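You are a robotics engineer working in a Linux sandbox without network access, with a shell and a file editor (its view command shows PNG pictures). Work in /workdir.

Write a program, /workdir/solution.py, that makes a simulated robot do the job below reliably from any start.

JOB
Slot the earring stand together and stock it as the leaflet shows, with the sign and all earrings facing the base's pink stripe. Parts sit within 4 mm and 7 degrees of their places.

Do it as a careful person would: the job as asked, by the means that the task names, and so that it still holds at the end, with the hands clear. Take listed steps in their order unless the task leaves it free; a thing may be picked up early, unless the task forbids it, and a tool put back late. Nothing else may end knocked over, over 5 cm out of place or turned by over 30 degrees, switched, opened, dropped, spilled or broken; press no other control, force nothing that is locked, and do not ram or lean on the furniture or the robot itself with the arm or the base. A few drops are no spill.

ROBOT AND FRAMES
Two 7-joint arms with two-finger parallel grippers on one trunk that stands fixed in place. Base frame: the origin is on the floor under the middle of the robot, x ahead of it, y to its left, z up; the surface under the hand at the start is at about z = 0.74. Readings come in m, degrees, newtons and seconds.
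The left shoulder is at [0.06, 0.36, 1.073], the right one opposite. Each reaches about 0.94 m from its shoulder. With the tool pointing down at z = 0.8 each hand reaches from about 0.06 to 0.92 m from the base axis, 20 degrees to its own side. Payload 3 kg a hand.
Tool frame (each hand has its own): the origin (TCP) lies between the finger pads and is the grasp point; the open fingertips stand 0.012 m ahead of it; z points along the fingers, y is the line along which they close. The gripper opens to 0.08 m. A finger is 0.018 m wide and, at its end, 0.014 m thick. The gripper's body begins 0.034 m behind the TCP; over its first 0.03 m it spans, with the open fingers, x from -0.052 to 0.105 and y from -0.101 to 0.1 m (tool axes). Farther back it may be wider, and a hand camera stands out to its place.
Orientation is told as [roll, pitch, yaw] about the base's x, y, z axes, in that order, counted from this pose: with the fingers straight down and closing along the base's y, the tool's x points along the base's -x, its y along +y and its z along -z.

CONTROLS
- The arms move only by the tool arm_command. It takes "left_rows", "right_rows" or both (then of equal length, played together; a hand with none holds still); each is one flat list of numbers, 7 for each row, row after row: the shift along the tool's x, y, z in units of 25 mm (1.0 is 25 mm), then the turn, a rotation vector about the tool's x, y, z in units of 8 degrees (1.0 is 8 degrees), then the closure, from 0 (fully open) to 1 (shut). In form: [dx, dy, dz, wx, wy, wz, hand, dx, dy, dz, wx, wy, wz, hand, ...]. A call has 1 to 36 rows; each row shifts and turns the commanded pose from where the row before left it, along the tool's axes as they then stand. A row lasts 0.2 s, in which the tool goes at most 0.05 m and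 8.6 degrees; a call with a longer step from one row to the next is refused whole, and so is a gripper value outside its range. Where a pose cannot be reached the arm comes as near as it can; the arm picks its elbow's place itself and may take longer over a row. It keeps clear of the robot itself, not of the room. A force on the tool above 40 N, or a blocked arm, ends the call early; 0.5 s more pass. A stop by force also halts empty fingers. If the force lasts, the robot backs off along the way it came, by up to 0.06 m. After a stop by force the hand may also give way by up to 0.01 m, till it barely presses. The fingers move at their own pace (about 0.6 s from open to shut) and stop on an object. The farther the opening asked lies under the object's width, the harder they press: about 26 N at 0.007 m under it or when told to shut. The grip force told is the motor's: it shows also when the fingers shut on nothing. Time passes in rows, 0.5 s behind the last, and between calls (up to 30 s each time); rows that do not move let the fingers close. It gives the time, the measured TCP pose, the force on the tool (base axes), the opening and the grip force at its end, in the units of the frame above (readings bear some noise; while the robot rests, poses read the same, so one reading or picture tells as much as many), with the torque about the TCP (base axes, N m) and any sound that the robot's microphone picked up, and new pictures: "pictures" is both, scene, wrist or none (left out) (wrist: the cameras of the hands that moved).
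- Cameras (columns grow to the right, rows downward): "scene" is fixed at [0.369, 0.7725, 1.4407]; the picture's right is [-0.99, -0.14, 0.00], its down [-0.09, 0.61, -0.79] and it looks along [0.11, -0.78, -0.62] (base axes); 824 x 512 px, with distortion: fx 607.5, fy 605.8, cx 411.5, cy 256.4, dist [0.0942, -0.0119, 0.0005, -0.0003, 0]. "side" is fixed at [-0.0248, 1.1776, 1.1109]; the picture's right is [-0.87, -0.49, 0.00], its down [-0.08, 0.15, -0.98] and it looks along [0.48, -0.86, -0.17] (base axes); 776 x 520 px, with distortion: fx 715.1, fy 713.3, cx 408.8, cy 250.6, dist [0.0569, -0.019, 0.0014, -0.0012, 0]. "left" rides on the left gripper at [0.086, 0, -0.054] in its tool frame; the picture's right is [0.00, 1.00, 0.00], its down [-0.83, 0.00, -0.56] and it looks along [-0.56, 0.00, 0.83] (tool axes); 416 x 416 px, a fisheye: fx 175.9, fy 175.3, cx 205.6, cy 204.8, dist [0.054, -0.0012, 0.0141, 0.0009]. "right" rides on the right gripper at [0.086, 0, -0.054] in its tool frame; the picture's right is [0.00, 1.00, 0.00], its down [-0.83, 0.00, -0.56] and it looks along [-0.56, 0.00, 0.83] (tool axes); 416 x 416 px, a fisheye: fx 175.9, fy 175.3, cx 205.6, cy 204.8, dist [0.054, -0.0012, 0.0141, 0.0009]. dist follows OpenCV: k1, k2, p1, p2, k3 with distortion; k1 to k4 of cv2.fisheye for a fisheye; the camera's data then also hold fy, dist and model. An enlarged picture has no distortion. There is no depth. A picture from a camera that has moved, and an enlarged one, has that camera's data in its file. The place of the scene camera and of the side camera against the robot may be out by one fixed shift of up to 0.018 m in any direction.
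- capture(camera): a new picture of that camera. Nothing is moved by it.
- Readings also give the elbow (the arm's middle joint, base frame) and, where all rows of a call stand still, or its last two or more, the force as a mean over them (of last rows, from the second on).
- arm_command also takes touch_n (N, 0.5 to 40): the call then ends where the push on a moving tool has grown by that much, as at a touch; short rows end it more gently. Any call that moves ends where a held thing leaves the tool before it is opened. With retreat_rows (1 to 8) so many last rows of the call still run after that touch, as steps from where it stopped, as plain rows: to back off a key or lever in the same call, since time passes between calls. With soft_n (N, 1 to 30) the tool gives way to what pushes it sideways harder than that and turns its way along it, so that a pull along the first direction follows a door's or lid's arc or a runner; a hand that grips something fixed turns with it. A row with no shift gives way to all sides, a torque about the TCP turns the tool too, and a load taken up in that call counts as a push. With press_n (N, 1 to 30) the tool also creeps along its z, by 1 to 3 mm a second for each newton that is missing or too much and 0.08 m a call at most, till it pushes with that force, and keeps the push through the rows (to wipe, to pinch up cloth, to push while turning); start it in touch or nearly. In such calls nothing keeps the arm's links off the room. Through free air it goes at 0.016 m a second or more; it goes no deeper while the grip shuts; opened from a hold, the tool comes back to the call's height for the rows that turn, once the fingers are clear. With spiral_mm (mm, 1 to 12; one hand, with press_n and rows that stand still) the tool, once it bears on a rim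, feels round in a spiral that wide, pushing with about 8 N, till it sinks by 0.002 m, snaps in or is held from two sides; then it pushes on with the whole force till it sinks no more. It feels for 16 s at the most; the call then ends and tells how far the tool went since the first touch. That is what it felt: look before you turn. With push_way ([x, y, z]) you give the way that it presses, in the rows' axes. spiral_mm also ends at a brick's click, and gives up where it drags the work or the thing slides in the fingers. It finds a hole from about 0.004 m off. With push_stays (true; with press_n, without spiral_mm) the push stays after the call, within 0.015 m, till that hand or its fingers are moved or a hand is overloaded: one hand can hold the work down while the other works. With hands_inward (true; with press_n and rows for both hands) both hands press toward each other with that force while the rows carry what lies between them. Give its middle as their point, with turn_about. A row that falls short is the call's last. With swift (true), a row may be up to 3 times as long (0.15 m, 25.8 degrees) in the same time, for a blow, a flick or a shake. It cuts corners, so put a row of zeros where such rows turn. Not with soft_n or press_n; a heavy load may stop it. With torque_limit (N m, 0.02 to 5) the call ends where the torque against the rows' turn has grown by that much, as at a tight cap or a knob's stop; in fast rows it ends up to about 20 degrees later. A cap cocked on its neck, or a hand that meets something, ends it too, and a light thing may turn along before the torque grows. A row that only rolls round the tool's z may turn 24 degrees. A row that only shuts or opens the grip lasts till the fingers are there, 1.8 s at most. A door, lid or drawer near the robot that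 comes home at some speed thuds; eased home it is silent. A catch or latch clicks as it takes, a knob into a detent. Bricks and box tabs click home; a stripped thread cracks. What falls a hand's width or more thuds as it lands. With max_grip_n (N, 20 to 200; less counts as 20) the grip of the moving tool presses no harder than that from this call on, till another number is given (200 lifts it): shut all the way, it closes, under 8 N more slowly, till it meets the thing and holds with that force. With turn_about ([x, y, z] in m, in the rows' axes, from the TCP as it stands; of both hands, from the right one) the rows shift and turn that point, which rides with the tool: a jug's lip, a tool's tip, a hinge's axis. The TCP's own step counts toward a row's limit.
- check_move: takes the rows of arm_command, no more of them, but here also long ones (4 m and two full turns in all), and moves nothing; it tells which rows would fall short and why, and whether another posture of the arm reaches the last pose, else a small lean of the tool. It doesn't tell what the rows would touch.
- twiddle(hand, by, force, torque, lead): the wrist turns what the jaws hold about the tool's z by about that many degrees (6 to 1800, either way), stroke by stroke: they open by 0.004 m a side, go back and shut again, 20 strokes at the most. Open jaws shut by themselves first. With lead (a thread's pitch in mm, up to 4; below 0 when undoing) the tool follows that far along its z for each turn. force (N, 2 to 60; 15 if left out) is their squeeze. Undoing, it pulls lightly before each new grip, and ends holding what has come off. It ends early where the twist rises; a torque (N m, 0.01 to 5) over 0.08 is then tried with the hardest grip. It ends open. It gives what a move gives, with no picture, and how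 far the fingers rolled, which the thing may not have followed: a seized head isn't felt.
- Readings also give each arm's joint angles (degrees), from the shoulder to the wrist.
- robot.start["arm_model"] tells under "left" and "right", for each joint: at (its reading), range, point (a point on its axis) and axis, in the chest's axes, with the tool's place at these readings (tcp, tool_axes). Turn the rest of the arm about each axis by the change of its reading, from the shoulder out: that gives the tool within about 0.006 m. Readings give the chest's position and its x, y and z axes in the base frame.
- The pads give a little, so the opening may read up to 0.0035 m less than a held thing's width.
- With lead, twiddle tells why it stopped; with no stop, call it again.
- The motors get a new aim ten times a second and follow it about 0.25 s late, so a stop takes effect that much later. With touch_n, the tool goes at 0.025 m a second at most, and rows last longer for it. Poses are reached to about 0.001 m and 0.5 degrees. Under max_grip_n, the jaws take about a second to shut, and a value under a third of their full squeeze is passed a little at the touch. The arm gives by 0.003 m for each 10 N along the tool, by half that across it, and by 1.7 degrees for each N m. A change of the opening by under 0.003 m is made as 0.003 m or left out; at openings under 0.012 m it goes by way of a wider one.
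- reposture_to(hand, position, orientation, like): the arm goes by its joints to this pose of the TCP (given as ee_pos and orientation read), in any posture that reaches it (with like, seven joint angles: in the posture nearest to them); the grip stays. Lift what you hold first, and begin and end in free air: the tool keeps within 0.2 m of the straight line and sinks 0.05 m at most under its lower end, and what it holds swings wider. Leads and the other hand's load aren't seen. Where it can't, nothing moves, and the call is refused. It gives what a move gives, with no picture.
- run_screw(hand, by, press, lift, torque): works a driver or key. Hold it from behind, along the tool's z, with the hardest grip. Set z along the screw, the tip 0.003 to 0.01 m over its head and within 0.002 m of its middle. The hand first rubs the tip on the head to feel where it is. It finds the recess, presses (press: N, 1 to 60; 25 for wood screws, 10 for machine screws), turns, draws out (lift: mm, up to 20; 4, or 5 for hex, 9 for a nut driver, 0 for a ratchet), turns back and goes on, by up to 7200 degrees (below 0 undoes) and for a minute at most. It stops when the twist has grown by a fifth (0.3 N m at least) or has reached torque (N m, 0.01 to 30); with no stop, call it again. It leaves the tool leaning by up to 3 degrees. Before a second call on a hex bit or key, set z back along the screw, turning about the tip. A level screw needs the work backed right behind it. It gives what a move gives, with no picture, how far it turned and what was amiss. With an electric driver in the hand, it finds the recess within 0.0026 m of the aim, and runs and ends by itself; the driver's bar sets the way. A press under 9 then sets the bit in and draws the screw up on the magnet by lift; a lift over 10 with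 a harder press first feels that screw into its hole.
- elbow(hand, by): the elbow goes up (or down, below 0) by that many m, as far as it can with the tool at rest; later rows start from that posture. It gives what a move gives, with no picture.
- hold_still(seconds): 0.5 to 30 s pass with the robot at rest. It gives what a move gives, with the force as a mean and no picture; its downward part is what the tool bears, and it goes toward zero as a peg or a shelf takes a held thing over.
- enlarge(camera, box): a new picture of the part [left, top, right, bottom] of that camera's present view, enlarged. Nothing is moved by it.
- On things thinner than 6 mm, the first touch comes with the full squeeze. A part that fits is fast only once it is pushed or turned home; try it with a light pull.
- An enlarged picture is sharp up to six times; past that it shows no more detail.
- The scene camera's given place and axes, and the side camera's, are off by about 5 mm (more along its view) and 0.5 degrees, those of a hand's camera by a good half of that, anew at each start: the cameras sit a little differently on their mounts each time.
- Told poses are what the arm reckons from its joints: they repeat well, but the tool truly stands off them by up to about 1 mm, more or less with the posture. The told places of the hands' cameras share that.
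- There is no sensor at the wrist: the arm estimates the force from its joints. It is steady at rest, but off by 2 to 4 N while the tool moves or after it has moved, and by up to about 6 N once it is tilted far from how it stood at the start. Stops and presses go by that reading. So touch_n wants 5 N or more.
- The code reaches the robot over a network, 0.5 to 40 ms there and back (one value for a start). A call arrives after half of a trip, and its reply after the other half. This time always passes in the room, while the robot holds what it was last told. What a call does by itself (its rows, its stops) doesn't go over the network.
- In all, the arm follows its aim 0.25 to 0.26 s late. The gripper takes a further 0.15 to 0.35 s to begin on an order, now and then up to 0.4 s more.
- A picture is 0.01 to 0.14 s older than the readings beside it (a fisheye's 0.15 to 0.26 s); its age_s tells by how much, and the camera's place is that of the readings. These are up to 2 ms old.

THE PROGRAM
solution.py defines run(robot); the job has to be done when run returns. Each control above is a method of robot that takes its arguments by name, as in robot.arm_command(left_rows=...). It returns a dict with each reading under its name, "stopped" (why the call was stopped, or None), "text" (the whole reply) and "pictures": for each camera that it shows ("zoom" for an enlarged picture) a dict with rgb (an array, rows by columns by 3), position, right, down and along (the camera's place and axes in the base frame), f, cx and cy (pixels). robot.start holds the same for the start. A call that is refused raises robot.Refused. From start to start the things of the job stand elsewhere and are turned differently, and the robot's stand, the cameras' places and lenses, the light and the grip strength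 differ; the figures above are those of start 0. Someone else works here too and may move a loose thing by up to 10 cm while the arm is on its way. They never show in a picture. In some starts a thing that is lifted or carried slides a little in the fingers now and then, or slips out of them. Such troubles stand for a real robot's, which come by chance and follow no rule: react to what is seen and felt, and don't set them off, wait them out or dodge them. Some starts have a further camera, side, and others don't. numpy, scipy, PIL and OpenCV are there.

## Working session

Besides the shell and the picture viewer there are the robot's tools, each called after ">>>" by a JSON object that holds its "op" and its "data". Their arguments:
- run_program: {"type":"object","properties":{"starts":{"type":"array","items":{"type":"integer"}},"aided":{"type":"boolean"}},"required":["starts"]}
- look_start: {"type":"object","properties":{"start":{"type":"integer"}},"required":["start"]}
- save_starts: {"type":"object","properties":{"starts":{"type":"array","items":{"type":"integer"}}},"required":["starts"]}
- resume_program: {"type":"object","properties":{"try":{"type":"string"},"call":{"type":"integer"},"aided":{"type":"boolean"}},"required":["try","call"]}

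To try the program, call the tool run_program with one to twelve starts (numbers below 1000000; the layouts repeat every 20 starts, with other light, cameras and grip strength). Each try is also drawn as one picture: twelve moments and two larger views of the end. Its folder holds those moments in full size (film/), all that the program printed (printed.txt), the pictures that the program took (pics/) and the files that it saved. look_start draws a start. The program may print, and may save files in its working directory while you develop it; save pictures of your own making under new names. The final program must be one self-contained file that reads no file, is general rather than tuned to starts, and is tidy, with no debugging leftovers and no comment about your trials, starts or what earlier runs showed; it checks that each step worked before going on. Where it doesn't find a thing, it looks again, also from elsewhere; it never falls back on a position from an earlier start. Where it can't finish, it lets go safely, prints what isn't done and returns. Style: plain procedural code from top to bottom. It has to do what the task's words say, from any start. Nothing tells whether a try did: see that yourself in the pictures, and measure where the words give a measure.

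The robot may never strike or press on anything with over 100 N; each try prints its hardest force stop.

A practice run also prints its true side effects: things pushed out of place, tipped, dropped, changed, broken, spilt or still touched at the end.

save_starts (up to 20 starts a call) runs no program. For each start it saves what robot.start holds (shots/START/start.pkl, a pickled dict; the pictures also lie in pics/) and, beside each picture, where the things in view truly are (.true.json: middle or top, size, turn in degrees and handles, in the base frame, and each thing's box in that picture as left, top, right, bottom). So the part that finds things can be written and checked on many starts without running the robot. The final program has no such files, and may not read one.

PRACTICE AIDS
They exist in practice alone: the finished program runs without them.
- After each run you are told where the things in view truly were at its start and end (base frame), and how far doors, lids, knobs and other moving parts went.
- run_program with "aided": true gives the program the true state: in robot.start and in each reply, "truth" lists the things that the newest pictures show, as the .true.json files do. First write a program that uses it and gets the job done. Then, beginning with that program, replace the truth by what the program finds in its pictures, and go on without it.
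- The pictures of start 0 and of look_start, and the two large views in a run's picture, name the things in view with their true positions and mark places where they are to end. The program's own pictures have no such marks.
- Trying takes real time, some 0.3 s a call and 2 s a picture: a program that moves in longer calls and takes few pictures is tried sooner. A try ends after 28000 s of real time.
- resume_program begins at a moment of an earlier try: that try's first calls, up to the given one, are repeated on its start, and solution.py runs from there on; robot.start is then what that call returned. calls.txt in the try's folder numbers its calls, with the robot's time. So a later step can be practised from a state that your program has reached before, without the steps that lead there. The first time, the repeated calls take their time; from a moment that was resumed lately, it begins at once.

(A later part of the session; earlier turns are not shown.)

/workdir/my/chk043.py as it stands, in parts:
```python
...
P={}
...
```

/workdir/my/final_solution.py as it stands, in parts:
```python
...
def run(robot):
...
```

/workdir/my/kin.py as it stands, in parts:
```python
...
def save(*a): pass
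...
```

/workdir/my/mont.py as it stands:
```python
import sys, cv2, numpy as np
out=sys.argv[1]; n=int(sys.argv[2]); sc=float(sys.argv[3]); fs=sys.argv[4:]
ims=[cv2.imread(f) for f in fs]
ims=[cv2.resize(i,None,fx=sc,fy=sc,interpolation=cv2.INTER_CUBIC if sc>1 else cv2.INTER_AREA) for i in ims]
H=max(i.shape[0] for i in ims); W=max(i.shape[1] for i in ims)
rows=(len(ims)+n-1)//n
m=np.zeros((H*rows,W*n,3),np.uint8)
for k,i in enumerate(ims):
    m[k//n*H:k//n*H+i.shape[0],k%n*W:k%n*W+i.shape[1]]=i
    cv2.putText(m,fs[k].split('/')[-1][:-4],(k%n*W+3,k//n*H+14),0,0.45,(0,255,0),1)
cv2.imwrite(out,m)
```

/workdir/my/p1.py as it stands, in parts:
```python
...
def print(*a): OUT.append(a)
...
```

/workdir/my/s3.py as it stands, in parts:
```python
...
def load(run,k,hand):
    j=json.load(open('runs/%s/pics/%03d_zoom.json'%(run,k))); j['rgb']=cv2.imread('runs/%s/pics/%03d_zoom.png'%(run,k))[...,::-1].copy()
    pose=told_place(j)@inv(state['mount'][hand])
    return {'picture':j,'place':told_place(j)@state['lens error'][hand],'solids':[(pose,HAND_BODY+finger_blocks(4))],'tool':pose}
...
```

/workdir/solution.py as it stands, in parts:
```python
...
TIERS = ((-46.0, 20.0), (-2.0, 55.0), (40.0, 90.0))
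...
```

```bash
cd /workdir && grep -n "^TIERS\|^COLUMNS\|^SIDE_X\|^POST_Y\|^POST_TOP\|^CARD\b\|^CARD =" solution.py; cat >> my/chk043.py <<'EOF'
print()
import importlib.util
sp=importlib.util.spec_from_file_location('s','/workdir/solution.py'); S=importlib.util.module_from_spec(sp); sp.loader.exec_module(S)
ty={'y':S.TIERS[0][0],'t':S.TIERS[1][0],'p':S.TIERS[2][0]}
for k in sorted(P):
    if k[0] in 'pty':
        A=np.array(P[k]); print(k[0],k[2],'du',np.round(A[:,0]-52*k[2],1).tolist(),'\n    dv',np.round(A[:,1]-ty[k[0]],1).tolist())
EOF
python3 my/chk043.py | sed -n '16,$p'; python3 my/mont.py my/a.png 3 1 $(ls runs/043_start203/pics/*.png | tail -1) $(ls runs/043_start204/pics/*.png | tail -1) $(ls runs/043_start200/pics/*.png | tail -1)
```

```text
132:SIDE_X = 85.0
133:TIERS = ((-46.0, 20.0), (-2.0, 55.0), (40.0, 90.0))
134:COLUMNS = (0.0, -52.0, 52.0)
135:POST_Y, POST_TOP = 72.0, 175.0
164:CARD = shape(block_edges(-22, 22, -0.75, 0.75, 0, 58), [(-22, 22, -0.75, 0.75, 0, 58)], 3)

p -1 du [0.4, 0.2, -0.2, 0.5, -0.7, -0.6, 1.3, 1.5, 0.2, 0.6] 
    dv [1.8, 2.8, 0.9, 2.2, 0.9, 1.9, 1.1, 1.3, 2.8, 1.0]
p 0 du [0.4, -0.2, -0.1, 0.6, -0.3, 0.4, 0.3, 0.6, -0.3, -0.0] 
    dv [1.0, 0.2, -1.7, 1.0, -0.2, 1.0, 1.0, 1.0, 1.2, 1.3]
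p 1 du [0.5, 1.0, -0.4, 0.6, 0.5, 0.4, 1.3, 0.6, -0.1, 0.3] 
    dv [2.2, 0.8, 2.1, 0.9, 1.8, 0.2, -0.1, 0.9, 1.7, 1.7]
t -1 du [-0.1, 0.8, 0.1, 1.0, 0.9, -0.1, 1.0, 1.1, 0.1, 1.1] 
    dv [-0.2, 1.6, 1.4, 0.2, -2.7, -1.2, 0.1, -1.8, -1.4, -2.2]
t 0 du [-0.1, 0.4, 0.0, 1.1, 0.8, -0.1, 1.1, 0.1, -0.7, 1.5] 
    dv [-1.0, -2.0, 2.0, -2.0, -1.9, -2.0, -2.0, -2.0, -1.1, -1.8]
t 1 du [0.9, 0.6, -0.1, 1.1, -0.2, -1.1, 1.0, 0.2, -0.3, 0.7] 
    dv [-1.8, -0.5, -1.5, 0.9, -1.3, -1.8, -0.1, -2.2, -1.6, -0.6]
y -1 du [0.4, 0.7, 0.0, 0.6, -0.6, -0.6, 0.8, -0.4, 0.3, 0.4] 
    dv [0.8, -1.6, -1.2, -1.8, 0.1, 0.8, -1.9, -1.9, 2.4, -1.6]
y 0 du [-0.6, 0.9, -0.3, 0.6, -0.0, -0.6, 0.8, -0.3, -0.1, -0.2] 
    dv [-1.0, -1.2, -1.5, -1.0, -2.1, -1.0, -2.0, -2.0, -1.3, -1.4]
y 1 du [0.4, 1.1, 0.1, 0.6, -0.5, -0.6, 0.8, -0.4, -0.9, 0.9] 
    dv [0.1, 0.3, 1.0, 0.8, 0.7, 0.2, -0.1, -0.2, 0.1, 1.1]
```

View /workdir/runs/043_start203/film.png

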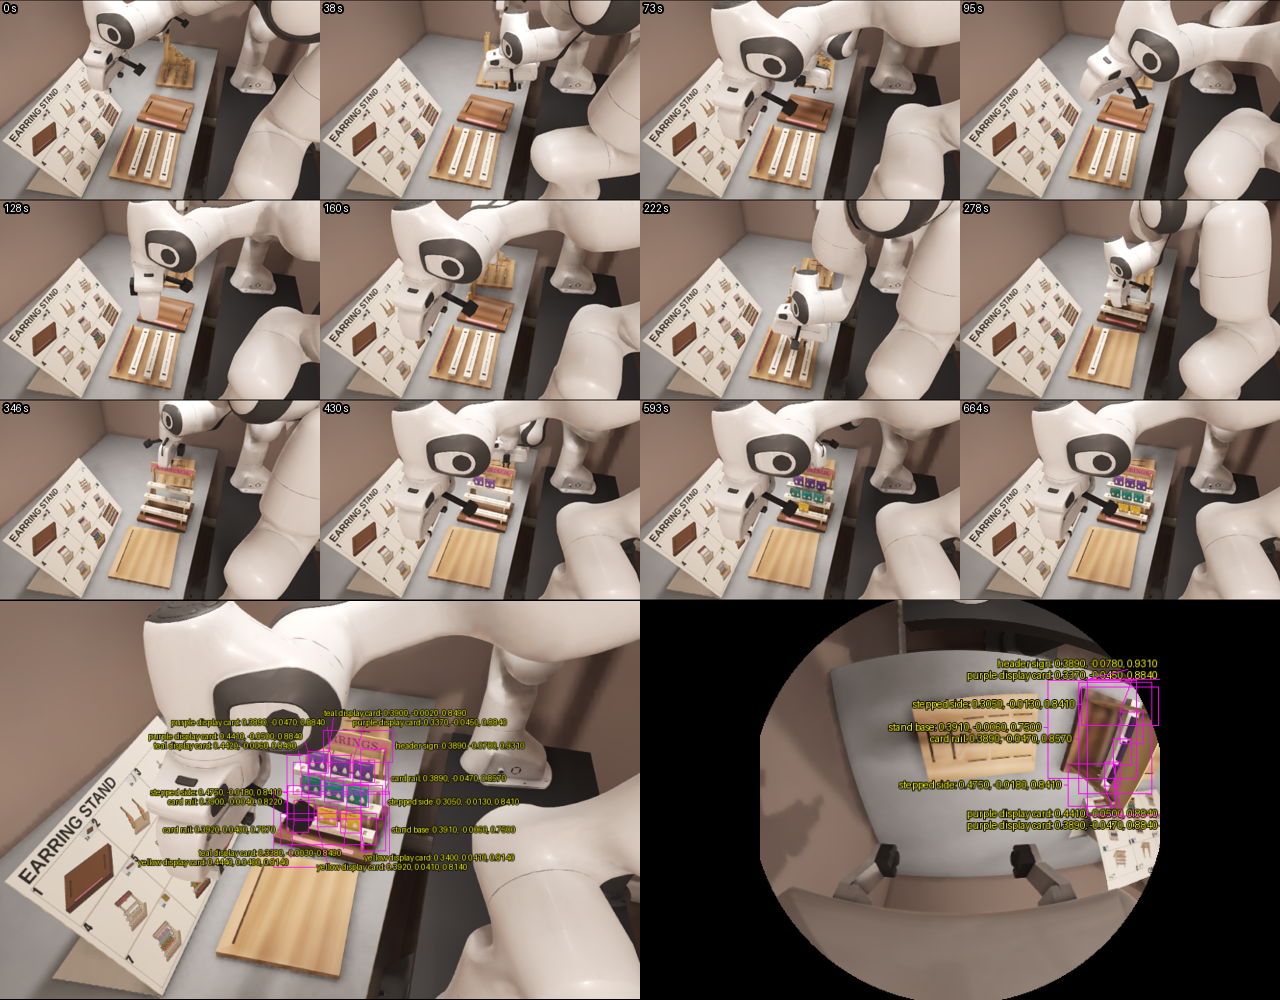

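```bash
cd /workdir && head -5 runs/043_start202/calls.txt | cut -c1-220; for d in runs/043_start20*; do echo "$d $(grep -ic 'stop' $d/calls.txt)"; grep -i 'stop' $d/calls.txt | sed 's/.*stop/stop/I' | sed 's/[0-9.]\+/N/g' | cut -c1-110 | sort | uniq -c; done
```

```text
1 1.3 s arm_command
2 2.2 s arm_command
3 4.5 s arm_command
4 5.5 s elbow
5 6.7 s arm_command
runs/043_start200 0
runs/043_start201 0
runs/043_start202 0
runs/043_start203 0
runs/043_start204 0
runs/043_start205 0
runs/043_start206 0
runs/043_start207 0
runs/043_start208 0
runs/043_start209 0
```

View /workdir/runs/043_start202/film.png

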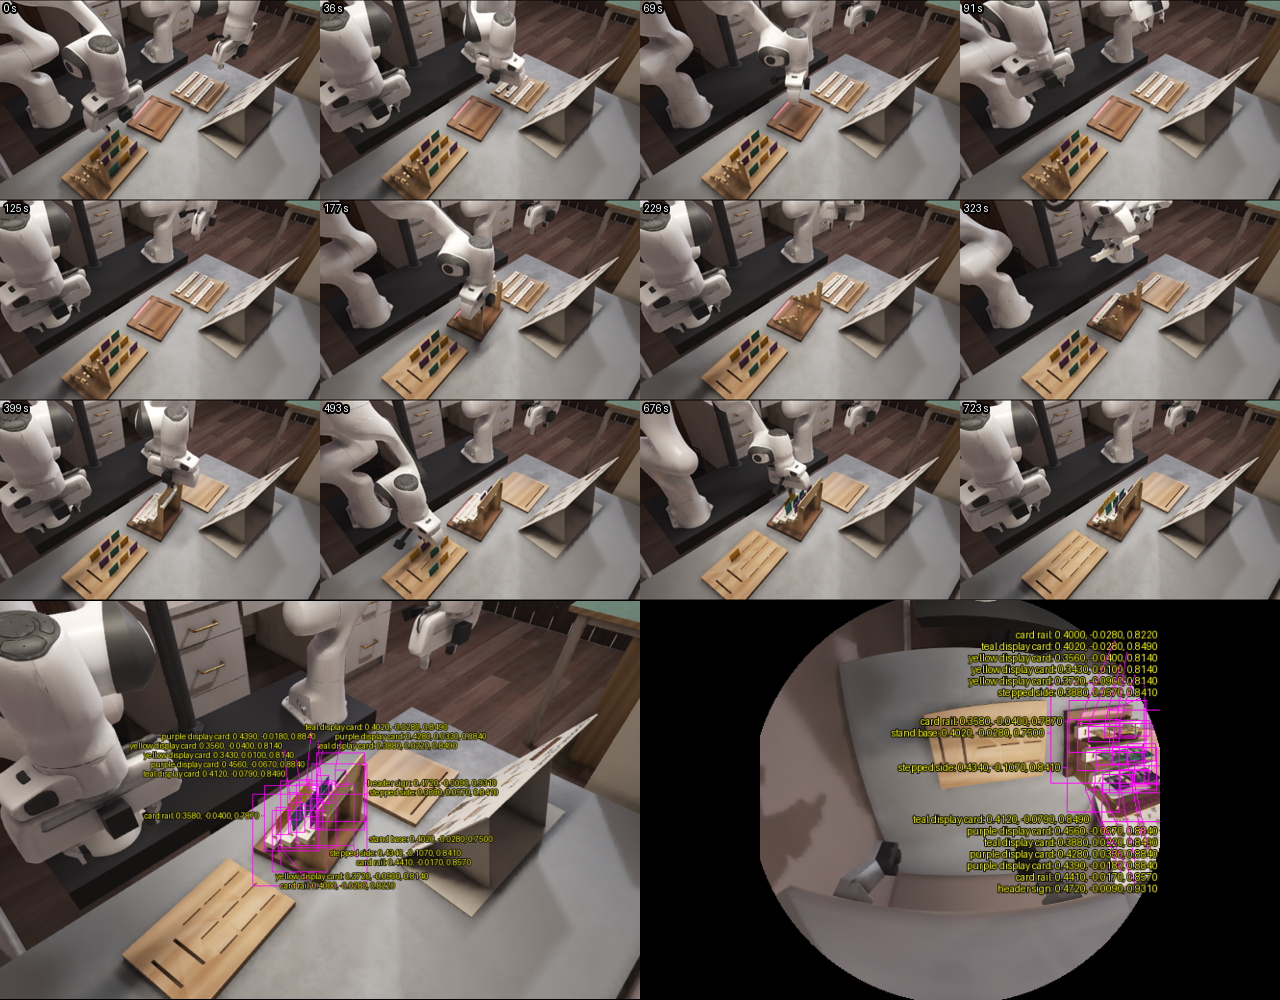

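View /workdir/runs/043_start201/film.png

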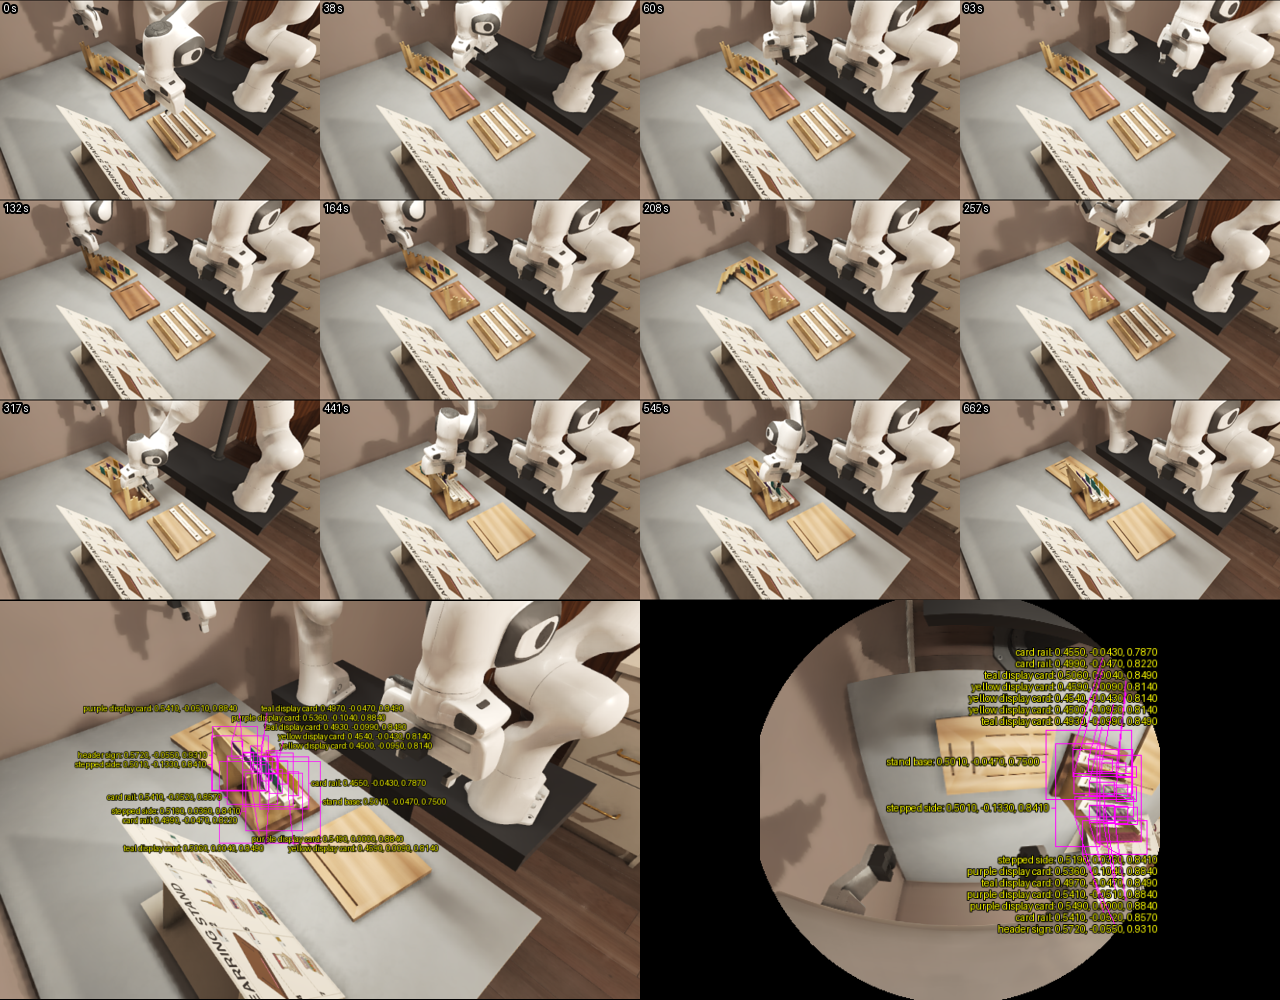

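```bash
cd /workdir && grep -n "def survey_again" -A22 solution.py | head -40; for d in runs/043_start20*; do echo "$d: $(ls $d/pics | grep png | grep -v zoom | tr '\n' ' ' | sed 's/.png//g' | cut -c1-330)"; done
```

```text
1051:def survey_again(vantage):
1052-    """Finds the stand and the trays anew, as they may have been moved, and notes the loose parts that are gone."""
1053-    overlook(vantage)
1054-    views = wide_views()
1055-    for holder in state['things'][:3]:
1056-        if holder is stand() or parts_on(holder):
1057-            model, pose, yaw = whole(holder), holder['pose'], yaw_of(holder['pose'])
1058-            poses = search(views, model, pose[2, 3], square(pose[:3, 3], 130), (yaw - 45, yaw + 45), 2)
1059-            relocate(holder, recognise(views, holder, model, [pose] + poses))
1060-            refine(holder)
1061-    for thing in known(*state['things'][:4], *state['held'].values()):
1062-        if thing['on'] is None and fit_loose(views, thing, thing['pose'])['support'] < 0.45:
1063-            thing['lost'] = True
1064-
1065-
1066-def begin(robot):
1067-    start = robot.start
1068-    state.update({'robot': robot, 'readings': dict(start), 'things': [], 'grasps': {}, 'rested': None,
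1069-                  'chance': np.random.default_rng(0)})
1070-    state['reading error'] = {hand: np.zeros(3) for hand in OTHER}
1071-    state['aim'] = {hand: tool(hand) for hand in OTHER}
1072-    state['opening'] = {hand: 80 for hand in OTHER}
1073-    state['held'] = {hand: None for hand in OTHER}
runs/043_start200: 000_left 000_right 000_scene 000_side 
runs/043_start201: 000_left 000_right 000_scene 000_side 
runs/043_start202: 000_left 000_right 000_scene 000_side 
runs/043_start203: 000_left 000_right 000_scene 000_side 
runs/043_start204: 000_left 000_right 000_scene 000_side 
runs/043_start205: 000_left 000_right 000_scene 000_side 
runs/043_start206: 000_left 000_right 000_scene 000_side 
runs/043_start207: 000_left 000_right 000_scene 000_side 
runs/043_start208: 000_left 000_right 000_scene 000_side 
runs/043_start209: 000_left 000_right 000_scene 000_side 
```

```bash
cd /workdir && python3 - <<'EOF'
import glob,json,re,os
for d in sorted(glob.glob('runs/043_start20*')):
    T={int(l.split()[0]):float(l.split()[1]) for l in open(d+'/calls.txt')}
    out=[]
    for f in sorted(glob.glob(d+'/pics/*_zoom.json')):
        j=json.load(open(f)); p=j.get('position'); n=int(os.path.basename(f).split('_')[0])
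        s=json.load(open(d+'/pics/000_scene.json'))['position']
        if p and max(abs(a-b) for a,b in zip(p,s))<1e-3: out.append('%d(%ds)'%(n,T.get(n,-1)))
    print(d[-3:],' '.join(out))
EOF
```

```text
200 
201 
202 
203 
204 
205 
206 
207 
208 
209 
```

```bash
cd /workdir && cat runs/043_start202/pics/$(ls runs/043_start202/pics | grep zoom.json | head -1) | head -c 600; echo; grep -n "def wide_views" -A14 solution.py; for d in runs/043_start20*; do echo -n "${d: -3}: "; awk '{ if ($4=="enlarge") {n++; if(n==1) t=$2} else { if (n>=2) printf "%ds(x%d) ", t, n; n=0 } } END {print ""}' $d/calls.txt; done
```

```text
{"position": [0.2714, 0.2296, 1.1154], "right": [-0.001, 1.0, 0.0025], "down": [0.4326, -0.0018, 0.9016], "along": [0.9016, 0.0019, -0.4326], "f": 249.6, "cx": 223.8, "cy": 239.6, "age_s": 0.183}
837:def wide_views():
838-    return [look(hand, corners((300, 800, y * OUTWARD[hand] - 150, y * OUTWARD[hand] + 150), TABLE), margin=0)
839-            for hand in OTHER for y in (60, 380)]
840-
841-
842-def recognise(views, holder, model, poses):
843-    """Where the views show the base or a tray, at or near one of these level poses; the first are the likelier."""
844-    def rating(found):
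845-        strip = PINK_STRIPS.get(holder['kind'])
846-        return found['support'] + (0 if strip is None else np.clip(pinkness(views, found['pose'] @ strip), -0.2, 0.15))
847-
848-    fits = [fit(views, model, pose, (6, 4, 2, 0.3, 0.3, 2)) for pose in poses]
849-    best = fits[int(np.argmax([rating(found) - 0.03 * np.sqrt(index) for index, found in enumerate(fits)]))]
850-    if best['support'] < 0.3:
851-        raise Trouble('the %s was not found' % holder['kind'])
200: 9s(x4) 78s(x4) 131s(x2) 154s(x2) 189s(x2) 217s(x2) 245s(x2) 273s(x2) 303s(x2) 329s(x2) 357s(x2) 386s(x2) 414s(x2) 436s(x2) 459s(x2) 465s(x2) 500s(x2) 525s(x2) 
201: 12s(x4) 84s(x4) 138s(x2) 173s(x10) 274s(x2) 314s(x2) 342s(x2) 369s(x2) 396s(x2) 430s(x2) 458s(x2) 484s(x2) 509s(x2) 537s(x2) 563s(x2) 592s(x2) 618s(x2) 644s(x2) 
202: 11s(x4) 85s(x4) 142s(x2) 168s(x2) 213s(x10) 266s(x2) 332s(x2) 367s(x2) 396s(x2) 425s(x2) 456s(x2) 461s(x2) 468s(x2) 475s(x2) 503s(x2) 529s(x2) 538s(x2) 546s(x2) 574s(x2) 600s(x2) 612s(x2) 643s(x2) 666s(x2) 700s(x2) 
203: 13s(x4) 87s(x4) 148s(x2) 190s(x2) 236s(x2) 270s(x2) 306s(x2) 337s(x2) 378s(x2) 412s(x2) 443s(x2) 478s(x2) 510s(x2) 549s(x2) 580s(x2) 613s(x2) 646s(x2) 
204: 11s(x4) 82s(x4) 141s(x2) 169s(x2) 215s(x2) 251s(x2) 283s(x2) 317s(x2) 356s(x2) 393s(x2) 429s(x2) 464s(x2) 497s(x2) 506s(x2) 537s(x2) 568s(x2) 604s(x2) 643s(x2) 
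205: 12s(x4) 88s(x4) 144s(x2) 174s(x2) 223s(x2) 254s(x2) 285s(x2) 310s(x2) 341s(x2) 373s(x2) 397s(x2) 425s(x2) 450s(x2) 476s(x2) 499s(x2) 528s(x2) 557s(x2) 
206: 12s(x4) 86s(x4) 143s(x2) 165s(x2) 209s(x2) 239s(x2) 268s(x2) 298s(x2) 330s(x2) 354s(x2) 386s(x2) 408s(x2) 436s(x2) 461s(x2) 486s(x2) 513s(x2) 519s(x2) 548s(x2) 
207: 12s(x4) 81s(x4) 136s(x2) 167s(x2) 201s(x2) 233s(x2) 272s(x2) 297s(x2) 332s(x2) 356s(x2) 382s(x2) 408s(x2) 440s(x2) 468s(x2) 493s(x2) 528s(x2) 560s(x2) 
208: 10s(x4) 85s(x4) 139s(x2) 168s(x2) 209s(x2) 248s(x2) 275s(x2) 303s(x2) 336s(x2) 364s(x2) 388s(x2) 414s(x2) 438s(x2) 467s(x2) 501s(x2) 526s(x2) 561s(x2) 
209: 12s(x4) 86s(x4) 143s(x2) 172s(x2) 210s(x2) 240s(x2) 272s(x2) 302s(x2) 336s(x2) 360s(x2) 384s(x2) 410s(x2) 439s(x2) 468s(x2) 494s(x2) 501s(x2) 528s(x2) 553s(x2) 
```

```bash
cd /workdir && python3 - <<'EOF'
import glob,os,subprocess
d='runs/043_start202'
T={int(l.split()[0]):float(l.split()[1]) for l in open(d+'/calls.txt')}
F=[(int(os.path.basename(f).split('_')[0]),f) for f in sorted(glob.glob(d+'/pics/*_zoom.png'))]
C=[n for n,l in ((int(l.split()[0]),l) for l in open(d+'/calls.txt')) if 'enlarge' in l]
print(len(F),len(C),[n for n,_ in F[:5]],C[:5])
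sel=[(T[c],f) for c,(n,f) in zip(C,F) if 185<T[c]<250]
print([(t,os.path.basename(f)[:3]) for t,f in sel])
subprocess.run(['python3','my/mont.py','my/a.png','5','0.55']+[f for _,f in sel][:15])
EOF
```

```text
113 113 [8, 13, 14, 15, 16] [7, 11, 12, 13, 14]
[(186.0, '163'), (200.5, '170'), (202.5, '173'), (213.9, '184'), (213.9, '185'), (213.9, '186'), (213.9, '187'), (215.3, '188'), (215.3, '189'), (216.8, '190'), (216.8, '192'), (218.2, '193'), (218.2, '194'), (227.4, '203'), (232.2, '209'), (238.3, '215')]
```

View /workdir/my/a.png

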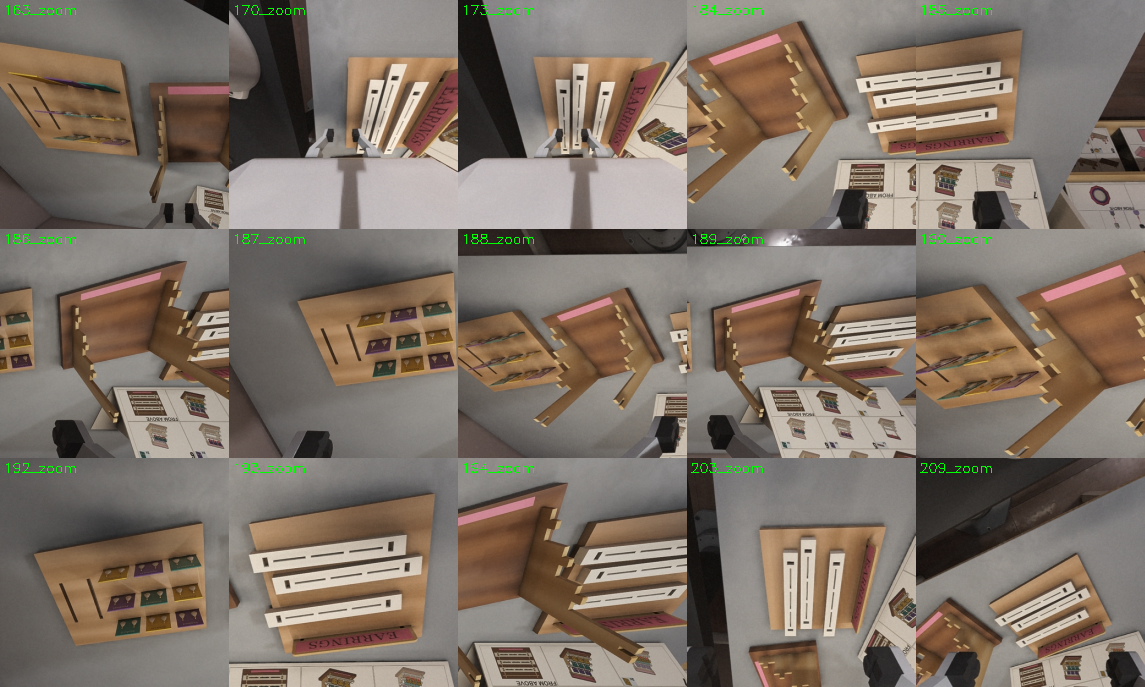

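```bash
cd /workdir && sed -n 158,183p runs/043_start202/calls.txt | awk '{printf "%s:%s:%s ", $1,$2,$4}'; echo; grep -n "^def take" -A48 solution.py; python3 my/mont.py my/a.png 3 0.8 runs/043_start202/film/05_177s.png runs/043_start202/film/06_229s.png; python3 - <<'EOF'
from PIL import Image
import glob
d='/workdir/runs/043_start202/'
ims=[Image.open(d+'film/'+n).convert('RGB') for n in ('04_125s.png','05_177s.png','06_229s.png')]
W,H=ims[0].size
out=Image.new('RGB',(1200,330))
for i,im in enumerate(ims):
    out.paste(im.crop((int(W*.5),int(H*.3),int(W*.76),int(H*.62))).resize((400,330),Image.LANCZOS),(400*i,0))
out.save('/workdir/my/a.png')
EOF
```

```text
158:213.9:enlarge 159:213.9:enlarge 160:213.9:enlarge 161:213.9:enlarge 162:215.3:enlarge 163:215.3:enlarge 164:216.8:enlarge 165:216.8:enlarge 166:218.2:enlarge 167:218.2:enlarge 168:219.7:arm_command 169:221.0:arm_command 170:221.8:elbow 171:223.2:arm_command 172:224.4:elbow 173:225.5:arm_command 174:226.3:elbow 175:227.3:hold_still 176:227.4:enlarge 177:228.9:arm_command 178:230.4:arm_command 179:231.2:elbow 180:232.2:hold_still 181:232.2:enlarge 182:233.6:arm_command 183:235.0:elbow 
1239:def take(hand, thing, grasp):
1240-    """Grips a part, after a close look at it, and frees it from where it lies or from the other hand."""
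1241-    other = OTHER[hand]
1242-    passed = state['held'][other] is thing
1243-    if not passed:
1244-        park(other)
1245-    state['opening'][hand] = grasp['opening']
1246-    look_closely(hand, thing, grasp)
1247-    goal = thing['pose'] @ grasp['pose']
1248-    if clearance(goal, approach_blocks(grasp['opening']), obstacles(thing)) < -1:
1249-        raise Trouble('there is no room to grip the %s' % thing['kind'])
1250-    if passed:
1251-        thing['hold'] = inv(tool(other)) @ thing['pose']
1252-    go(hand, backed_off(hand, goal, 12, least=30))
1253-    if not drive(hand, [goal], step=5, touch_n=8) and grasp['firm']:
1254-        settle_on(hand, goal, 0.5)
1255-    if differ(tool(hand), goal)[0] > 6:
1256-        raise Trouble('the fingers did not get round the %s' % thing['kind'])
1257-    grip(hand, 0)
1258-    if abs(gap_of(hand) - grasp['width'] + 0.4) > 0.8 + grasp['width'] / 15:
1259-        thing['lost'] = not passed
1260-        raise Trouble('the %s was missed' % thing['kind'])
1261-    if passed:
1262-        state['held'][other] = None
1263-        grip(other, thing['grasp']['opening'])
1264-        drive(other, [state['aim'][other] @ frame(z=-70)], step=15)
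1265-    x, _, z, _, tilt, _ = six(inv(tool(hand)) @ goal)
1266-    thing.update(hold=frame(x, 0, z, ry=tilt) @ inv(grasp['pose']), grasp=grasp, on=None)
1267-    state['held'][hand] = thing
1268-    if thing['fallen'] and not passed:
1269-        way = way_out(thing, [(tool(hand), hand_blocks(gap_of(hand)))], (90, 60, 25))
1270-        drive(hand, [frame(*way * 90) @ state['aim'][hand]], step=8)
1271-    else:
1272-        drive(hand, [raised(state['aim'][hand], 18)], step=6)
1273-    park(other)
1274-
1275-
1276-def back_away():
1277-    """Draws the empty hands back from whatever is between their fingers."""
1278-    for hand in OTHER:
1279-        if not state['held'][hand] and gap_of(hand) < 75:
1280-            grip(hand, min(gap_of(hand) + 8, 80))
1281-            drive(hand, [state['aim'][hand] @ frame(z=-45)], step=15)
1282-
1283-
1284-def set_down(hand):
1285-    """Lowers the held part onto a free spot, until it touches, and lets go of it."""
1286-    thing, start = state['held'][hand], state['aim'][hand]
1287-    points, load = obstacles(thing), outline(thing)
```

View /workdir/my/a.png

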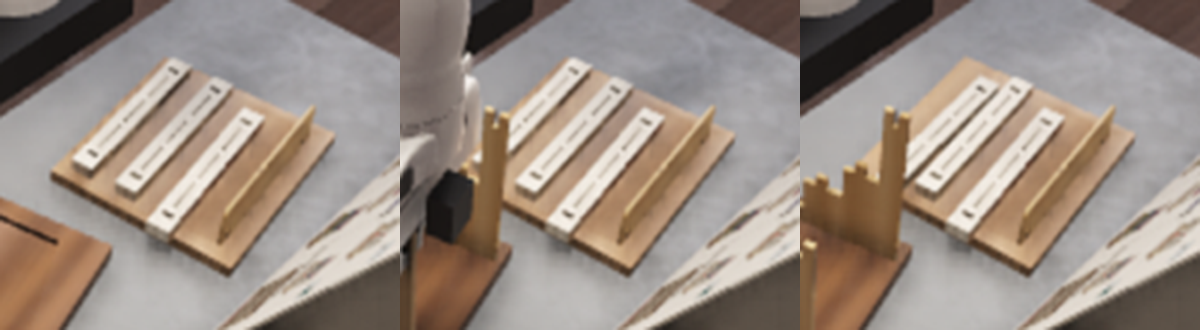

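```bash
cd /workdir && awk '$2>150 && $2<176 {printf "%s:%s ", $2,$4}' runs/043_start201/calls.txt; echo; python3 - <<'EOF'
import glob,os,subprocess
d='runs/043_start201'
T={int(l.split()[0]):float(l.split()[1]) for l in open(d+'/calls.txt')}
F=[f for f in sorted(glob.glob(d+'/pics/*_zoom.png'))]
C=[int(l.split()[0]) for l in open(d+'/calls.txt') if 'enlarge' in l]
sel=[(T[c],f) for c,f in zip(C,F) if 150<T[c]<174]
print([(t,os.path.basename(f)[:3]) for t,f in sel])
subprocess.run(['python3','my/mont.py','my/a.png','4','0.6']+[f for _,f in sel][:8])
EOF
```

```text
151.2:arm_command 152.4:arm_command 154.3:arm_command 155.3:hold_still 155.3:enlarge 157.9:arm_command 159.0:hold_still 159.0:enlarge 159.8:arm_command 162.3:arm_command 163.6:arm_command 164.9:arm_command 166.2:arm_command 167.8:arm_command 168.7:arm_command 170.0:arm_command 171.1:arm_command 172.9:arm_command 173.9:hold_still 173.9:enlarge 173.9:enlarge 173.9:enlarge 174.0:enlarge 174.6:enlarge 174.7:enlarge 
[(155.3, '138'), (159.0, '141'), (173.9, '155'), (173.9, '156'), (173.9, '157')]
```

View /workdir/my/a.png

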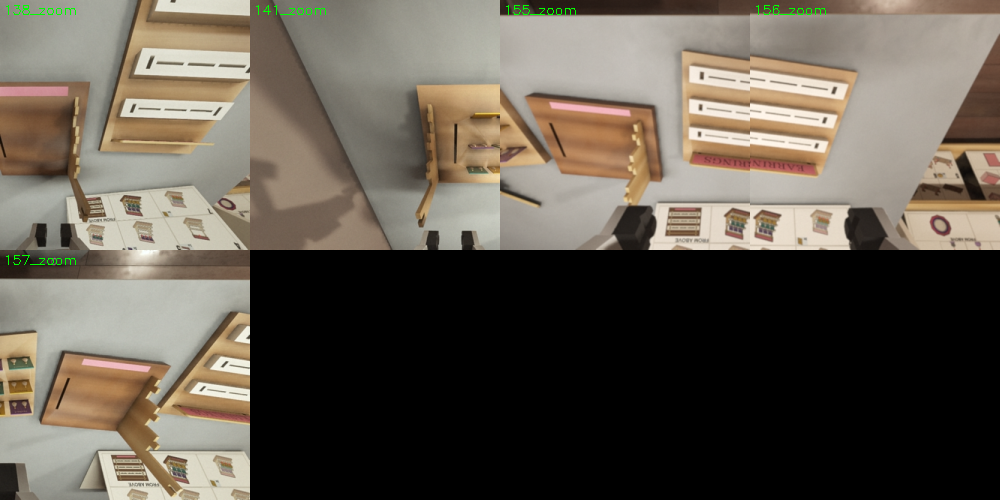

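```bash
cd /workdir && cmp solution.py runs/043_start209/solution.py && echo "solution.py is the tested file"; sed -n 1,22p solution.py; grep -n -i "start [0-9]\|trial\|earlier run\|debug\|TODO" solution.py | head
```

```text
solution.py is the tested file
"""Slot the earring stand together and stock it in the order of its leaflet.

Lengths are in mm and angles in degrees; a pose is a 4 x 4 matrix in the robot's base frame.
The stand's frame lies in the middle of the base's top, with y pointing away from the pink stripe.
"""
from itertools import product

import cv2
import numpy as np
from scipy.ndimage import gaussian_filter1d
from scipy.optimize import least_squares
from scipy.spatial.transform import Rotation

inv = np.linalg.inv
norm = np.linalg.norm
state = {}


class Trouble(Exception):
    """A step did not work out."""


346:    """For each trial move: each point's best edge offset, and how well it agrees."""
374:            trials = chance.normal(size=(800, 6)) * chance.uniform(0.2, 1.3, (800, 1))
376:            trials = trials[np.argsort(-matches(evidence, trials, coarse)[1].sum(1))[:40]]
380:            trials = chance.normal(size=(40, 6)) @ loose.T
383:            trials, tolerances = np.zeros((0, 6)), [1.5, 1.2, 1.2]
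384:        trials = np.r_[trials, np.zeros((1, 6))]
386:            offsets, weights = matches(evidence, trials, tolerance)
389:            trials = np.linalg.solve(weighted @ motion + np.eye(6), pull)[..., 0]
390:        offsets, weights = matches(evidence, trials, 1.5)
391:        best = np.argmax(weights.sum(1) - 0.5 * ((trials + move) ** 2).sum(1))
```

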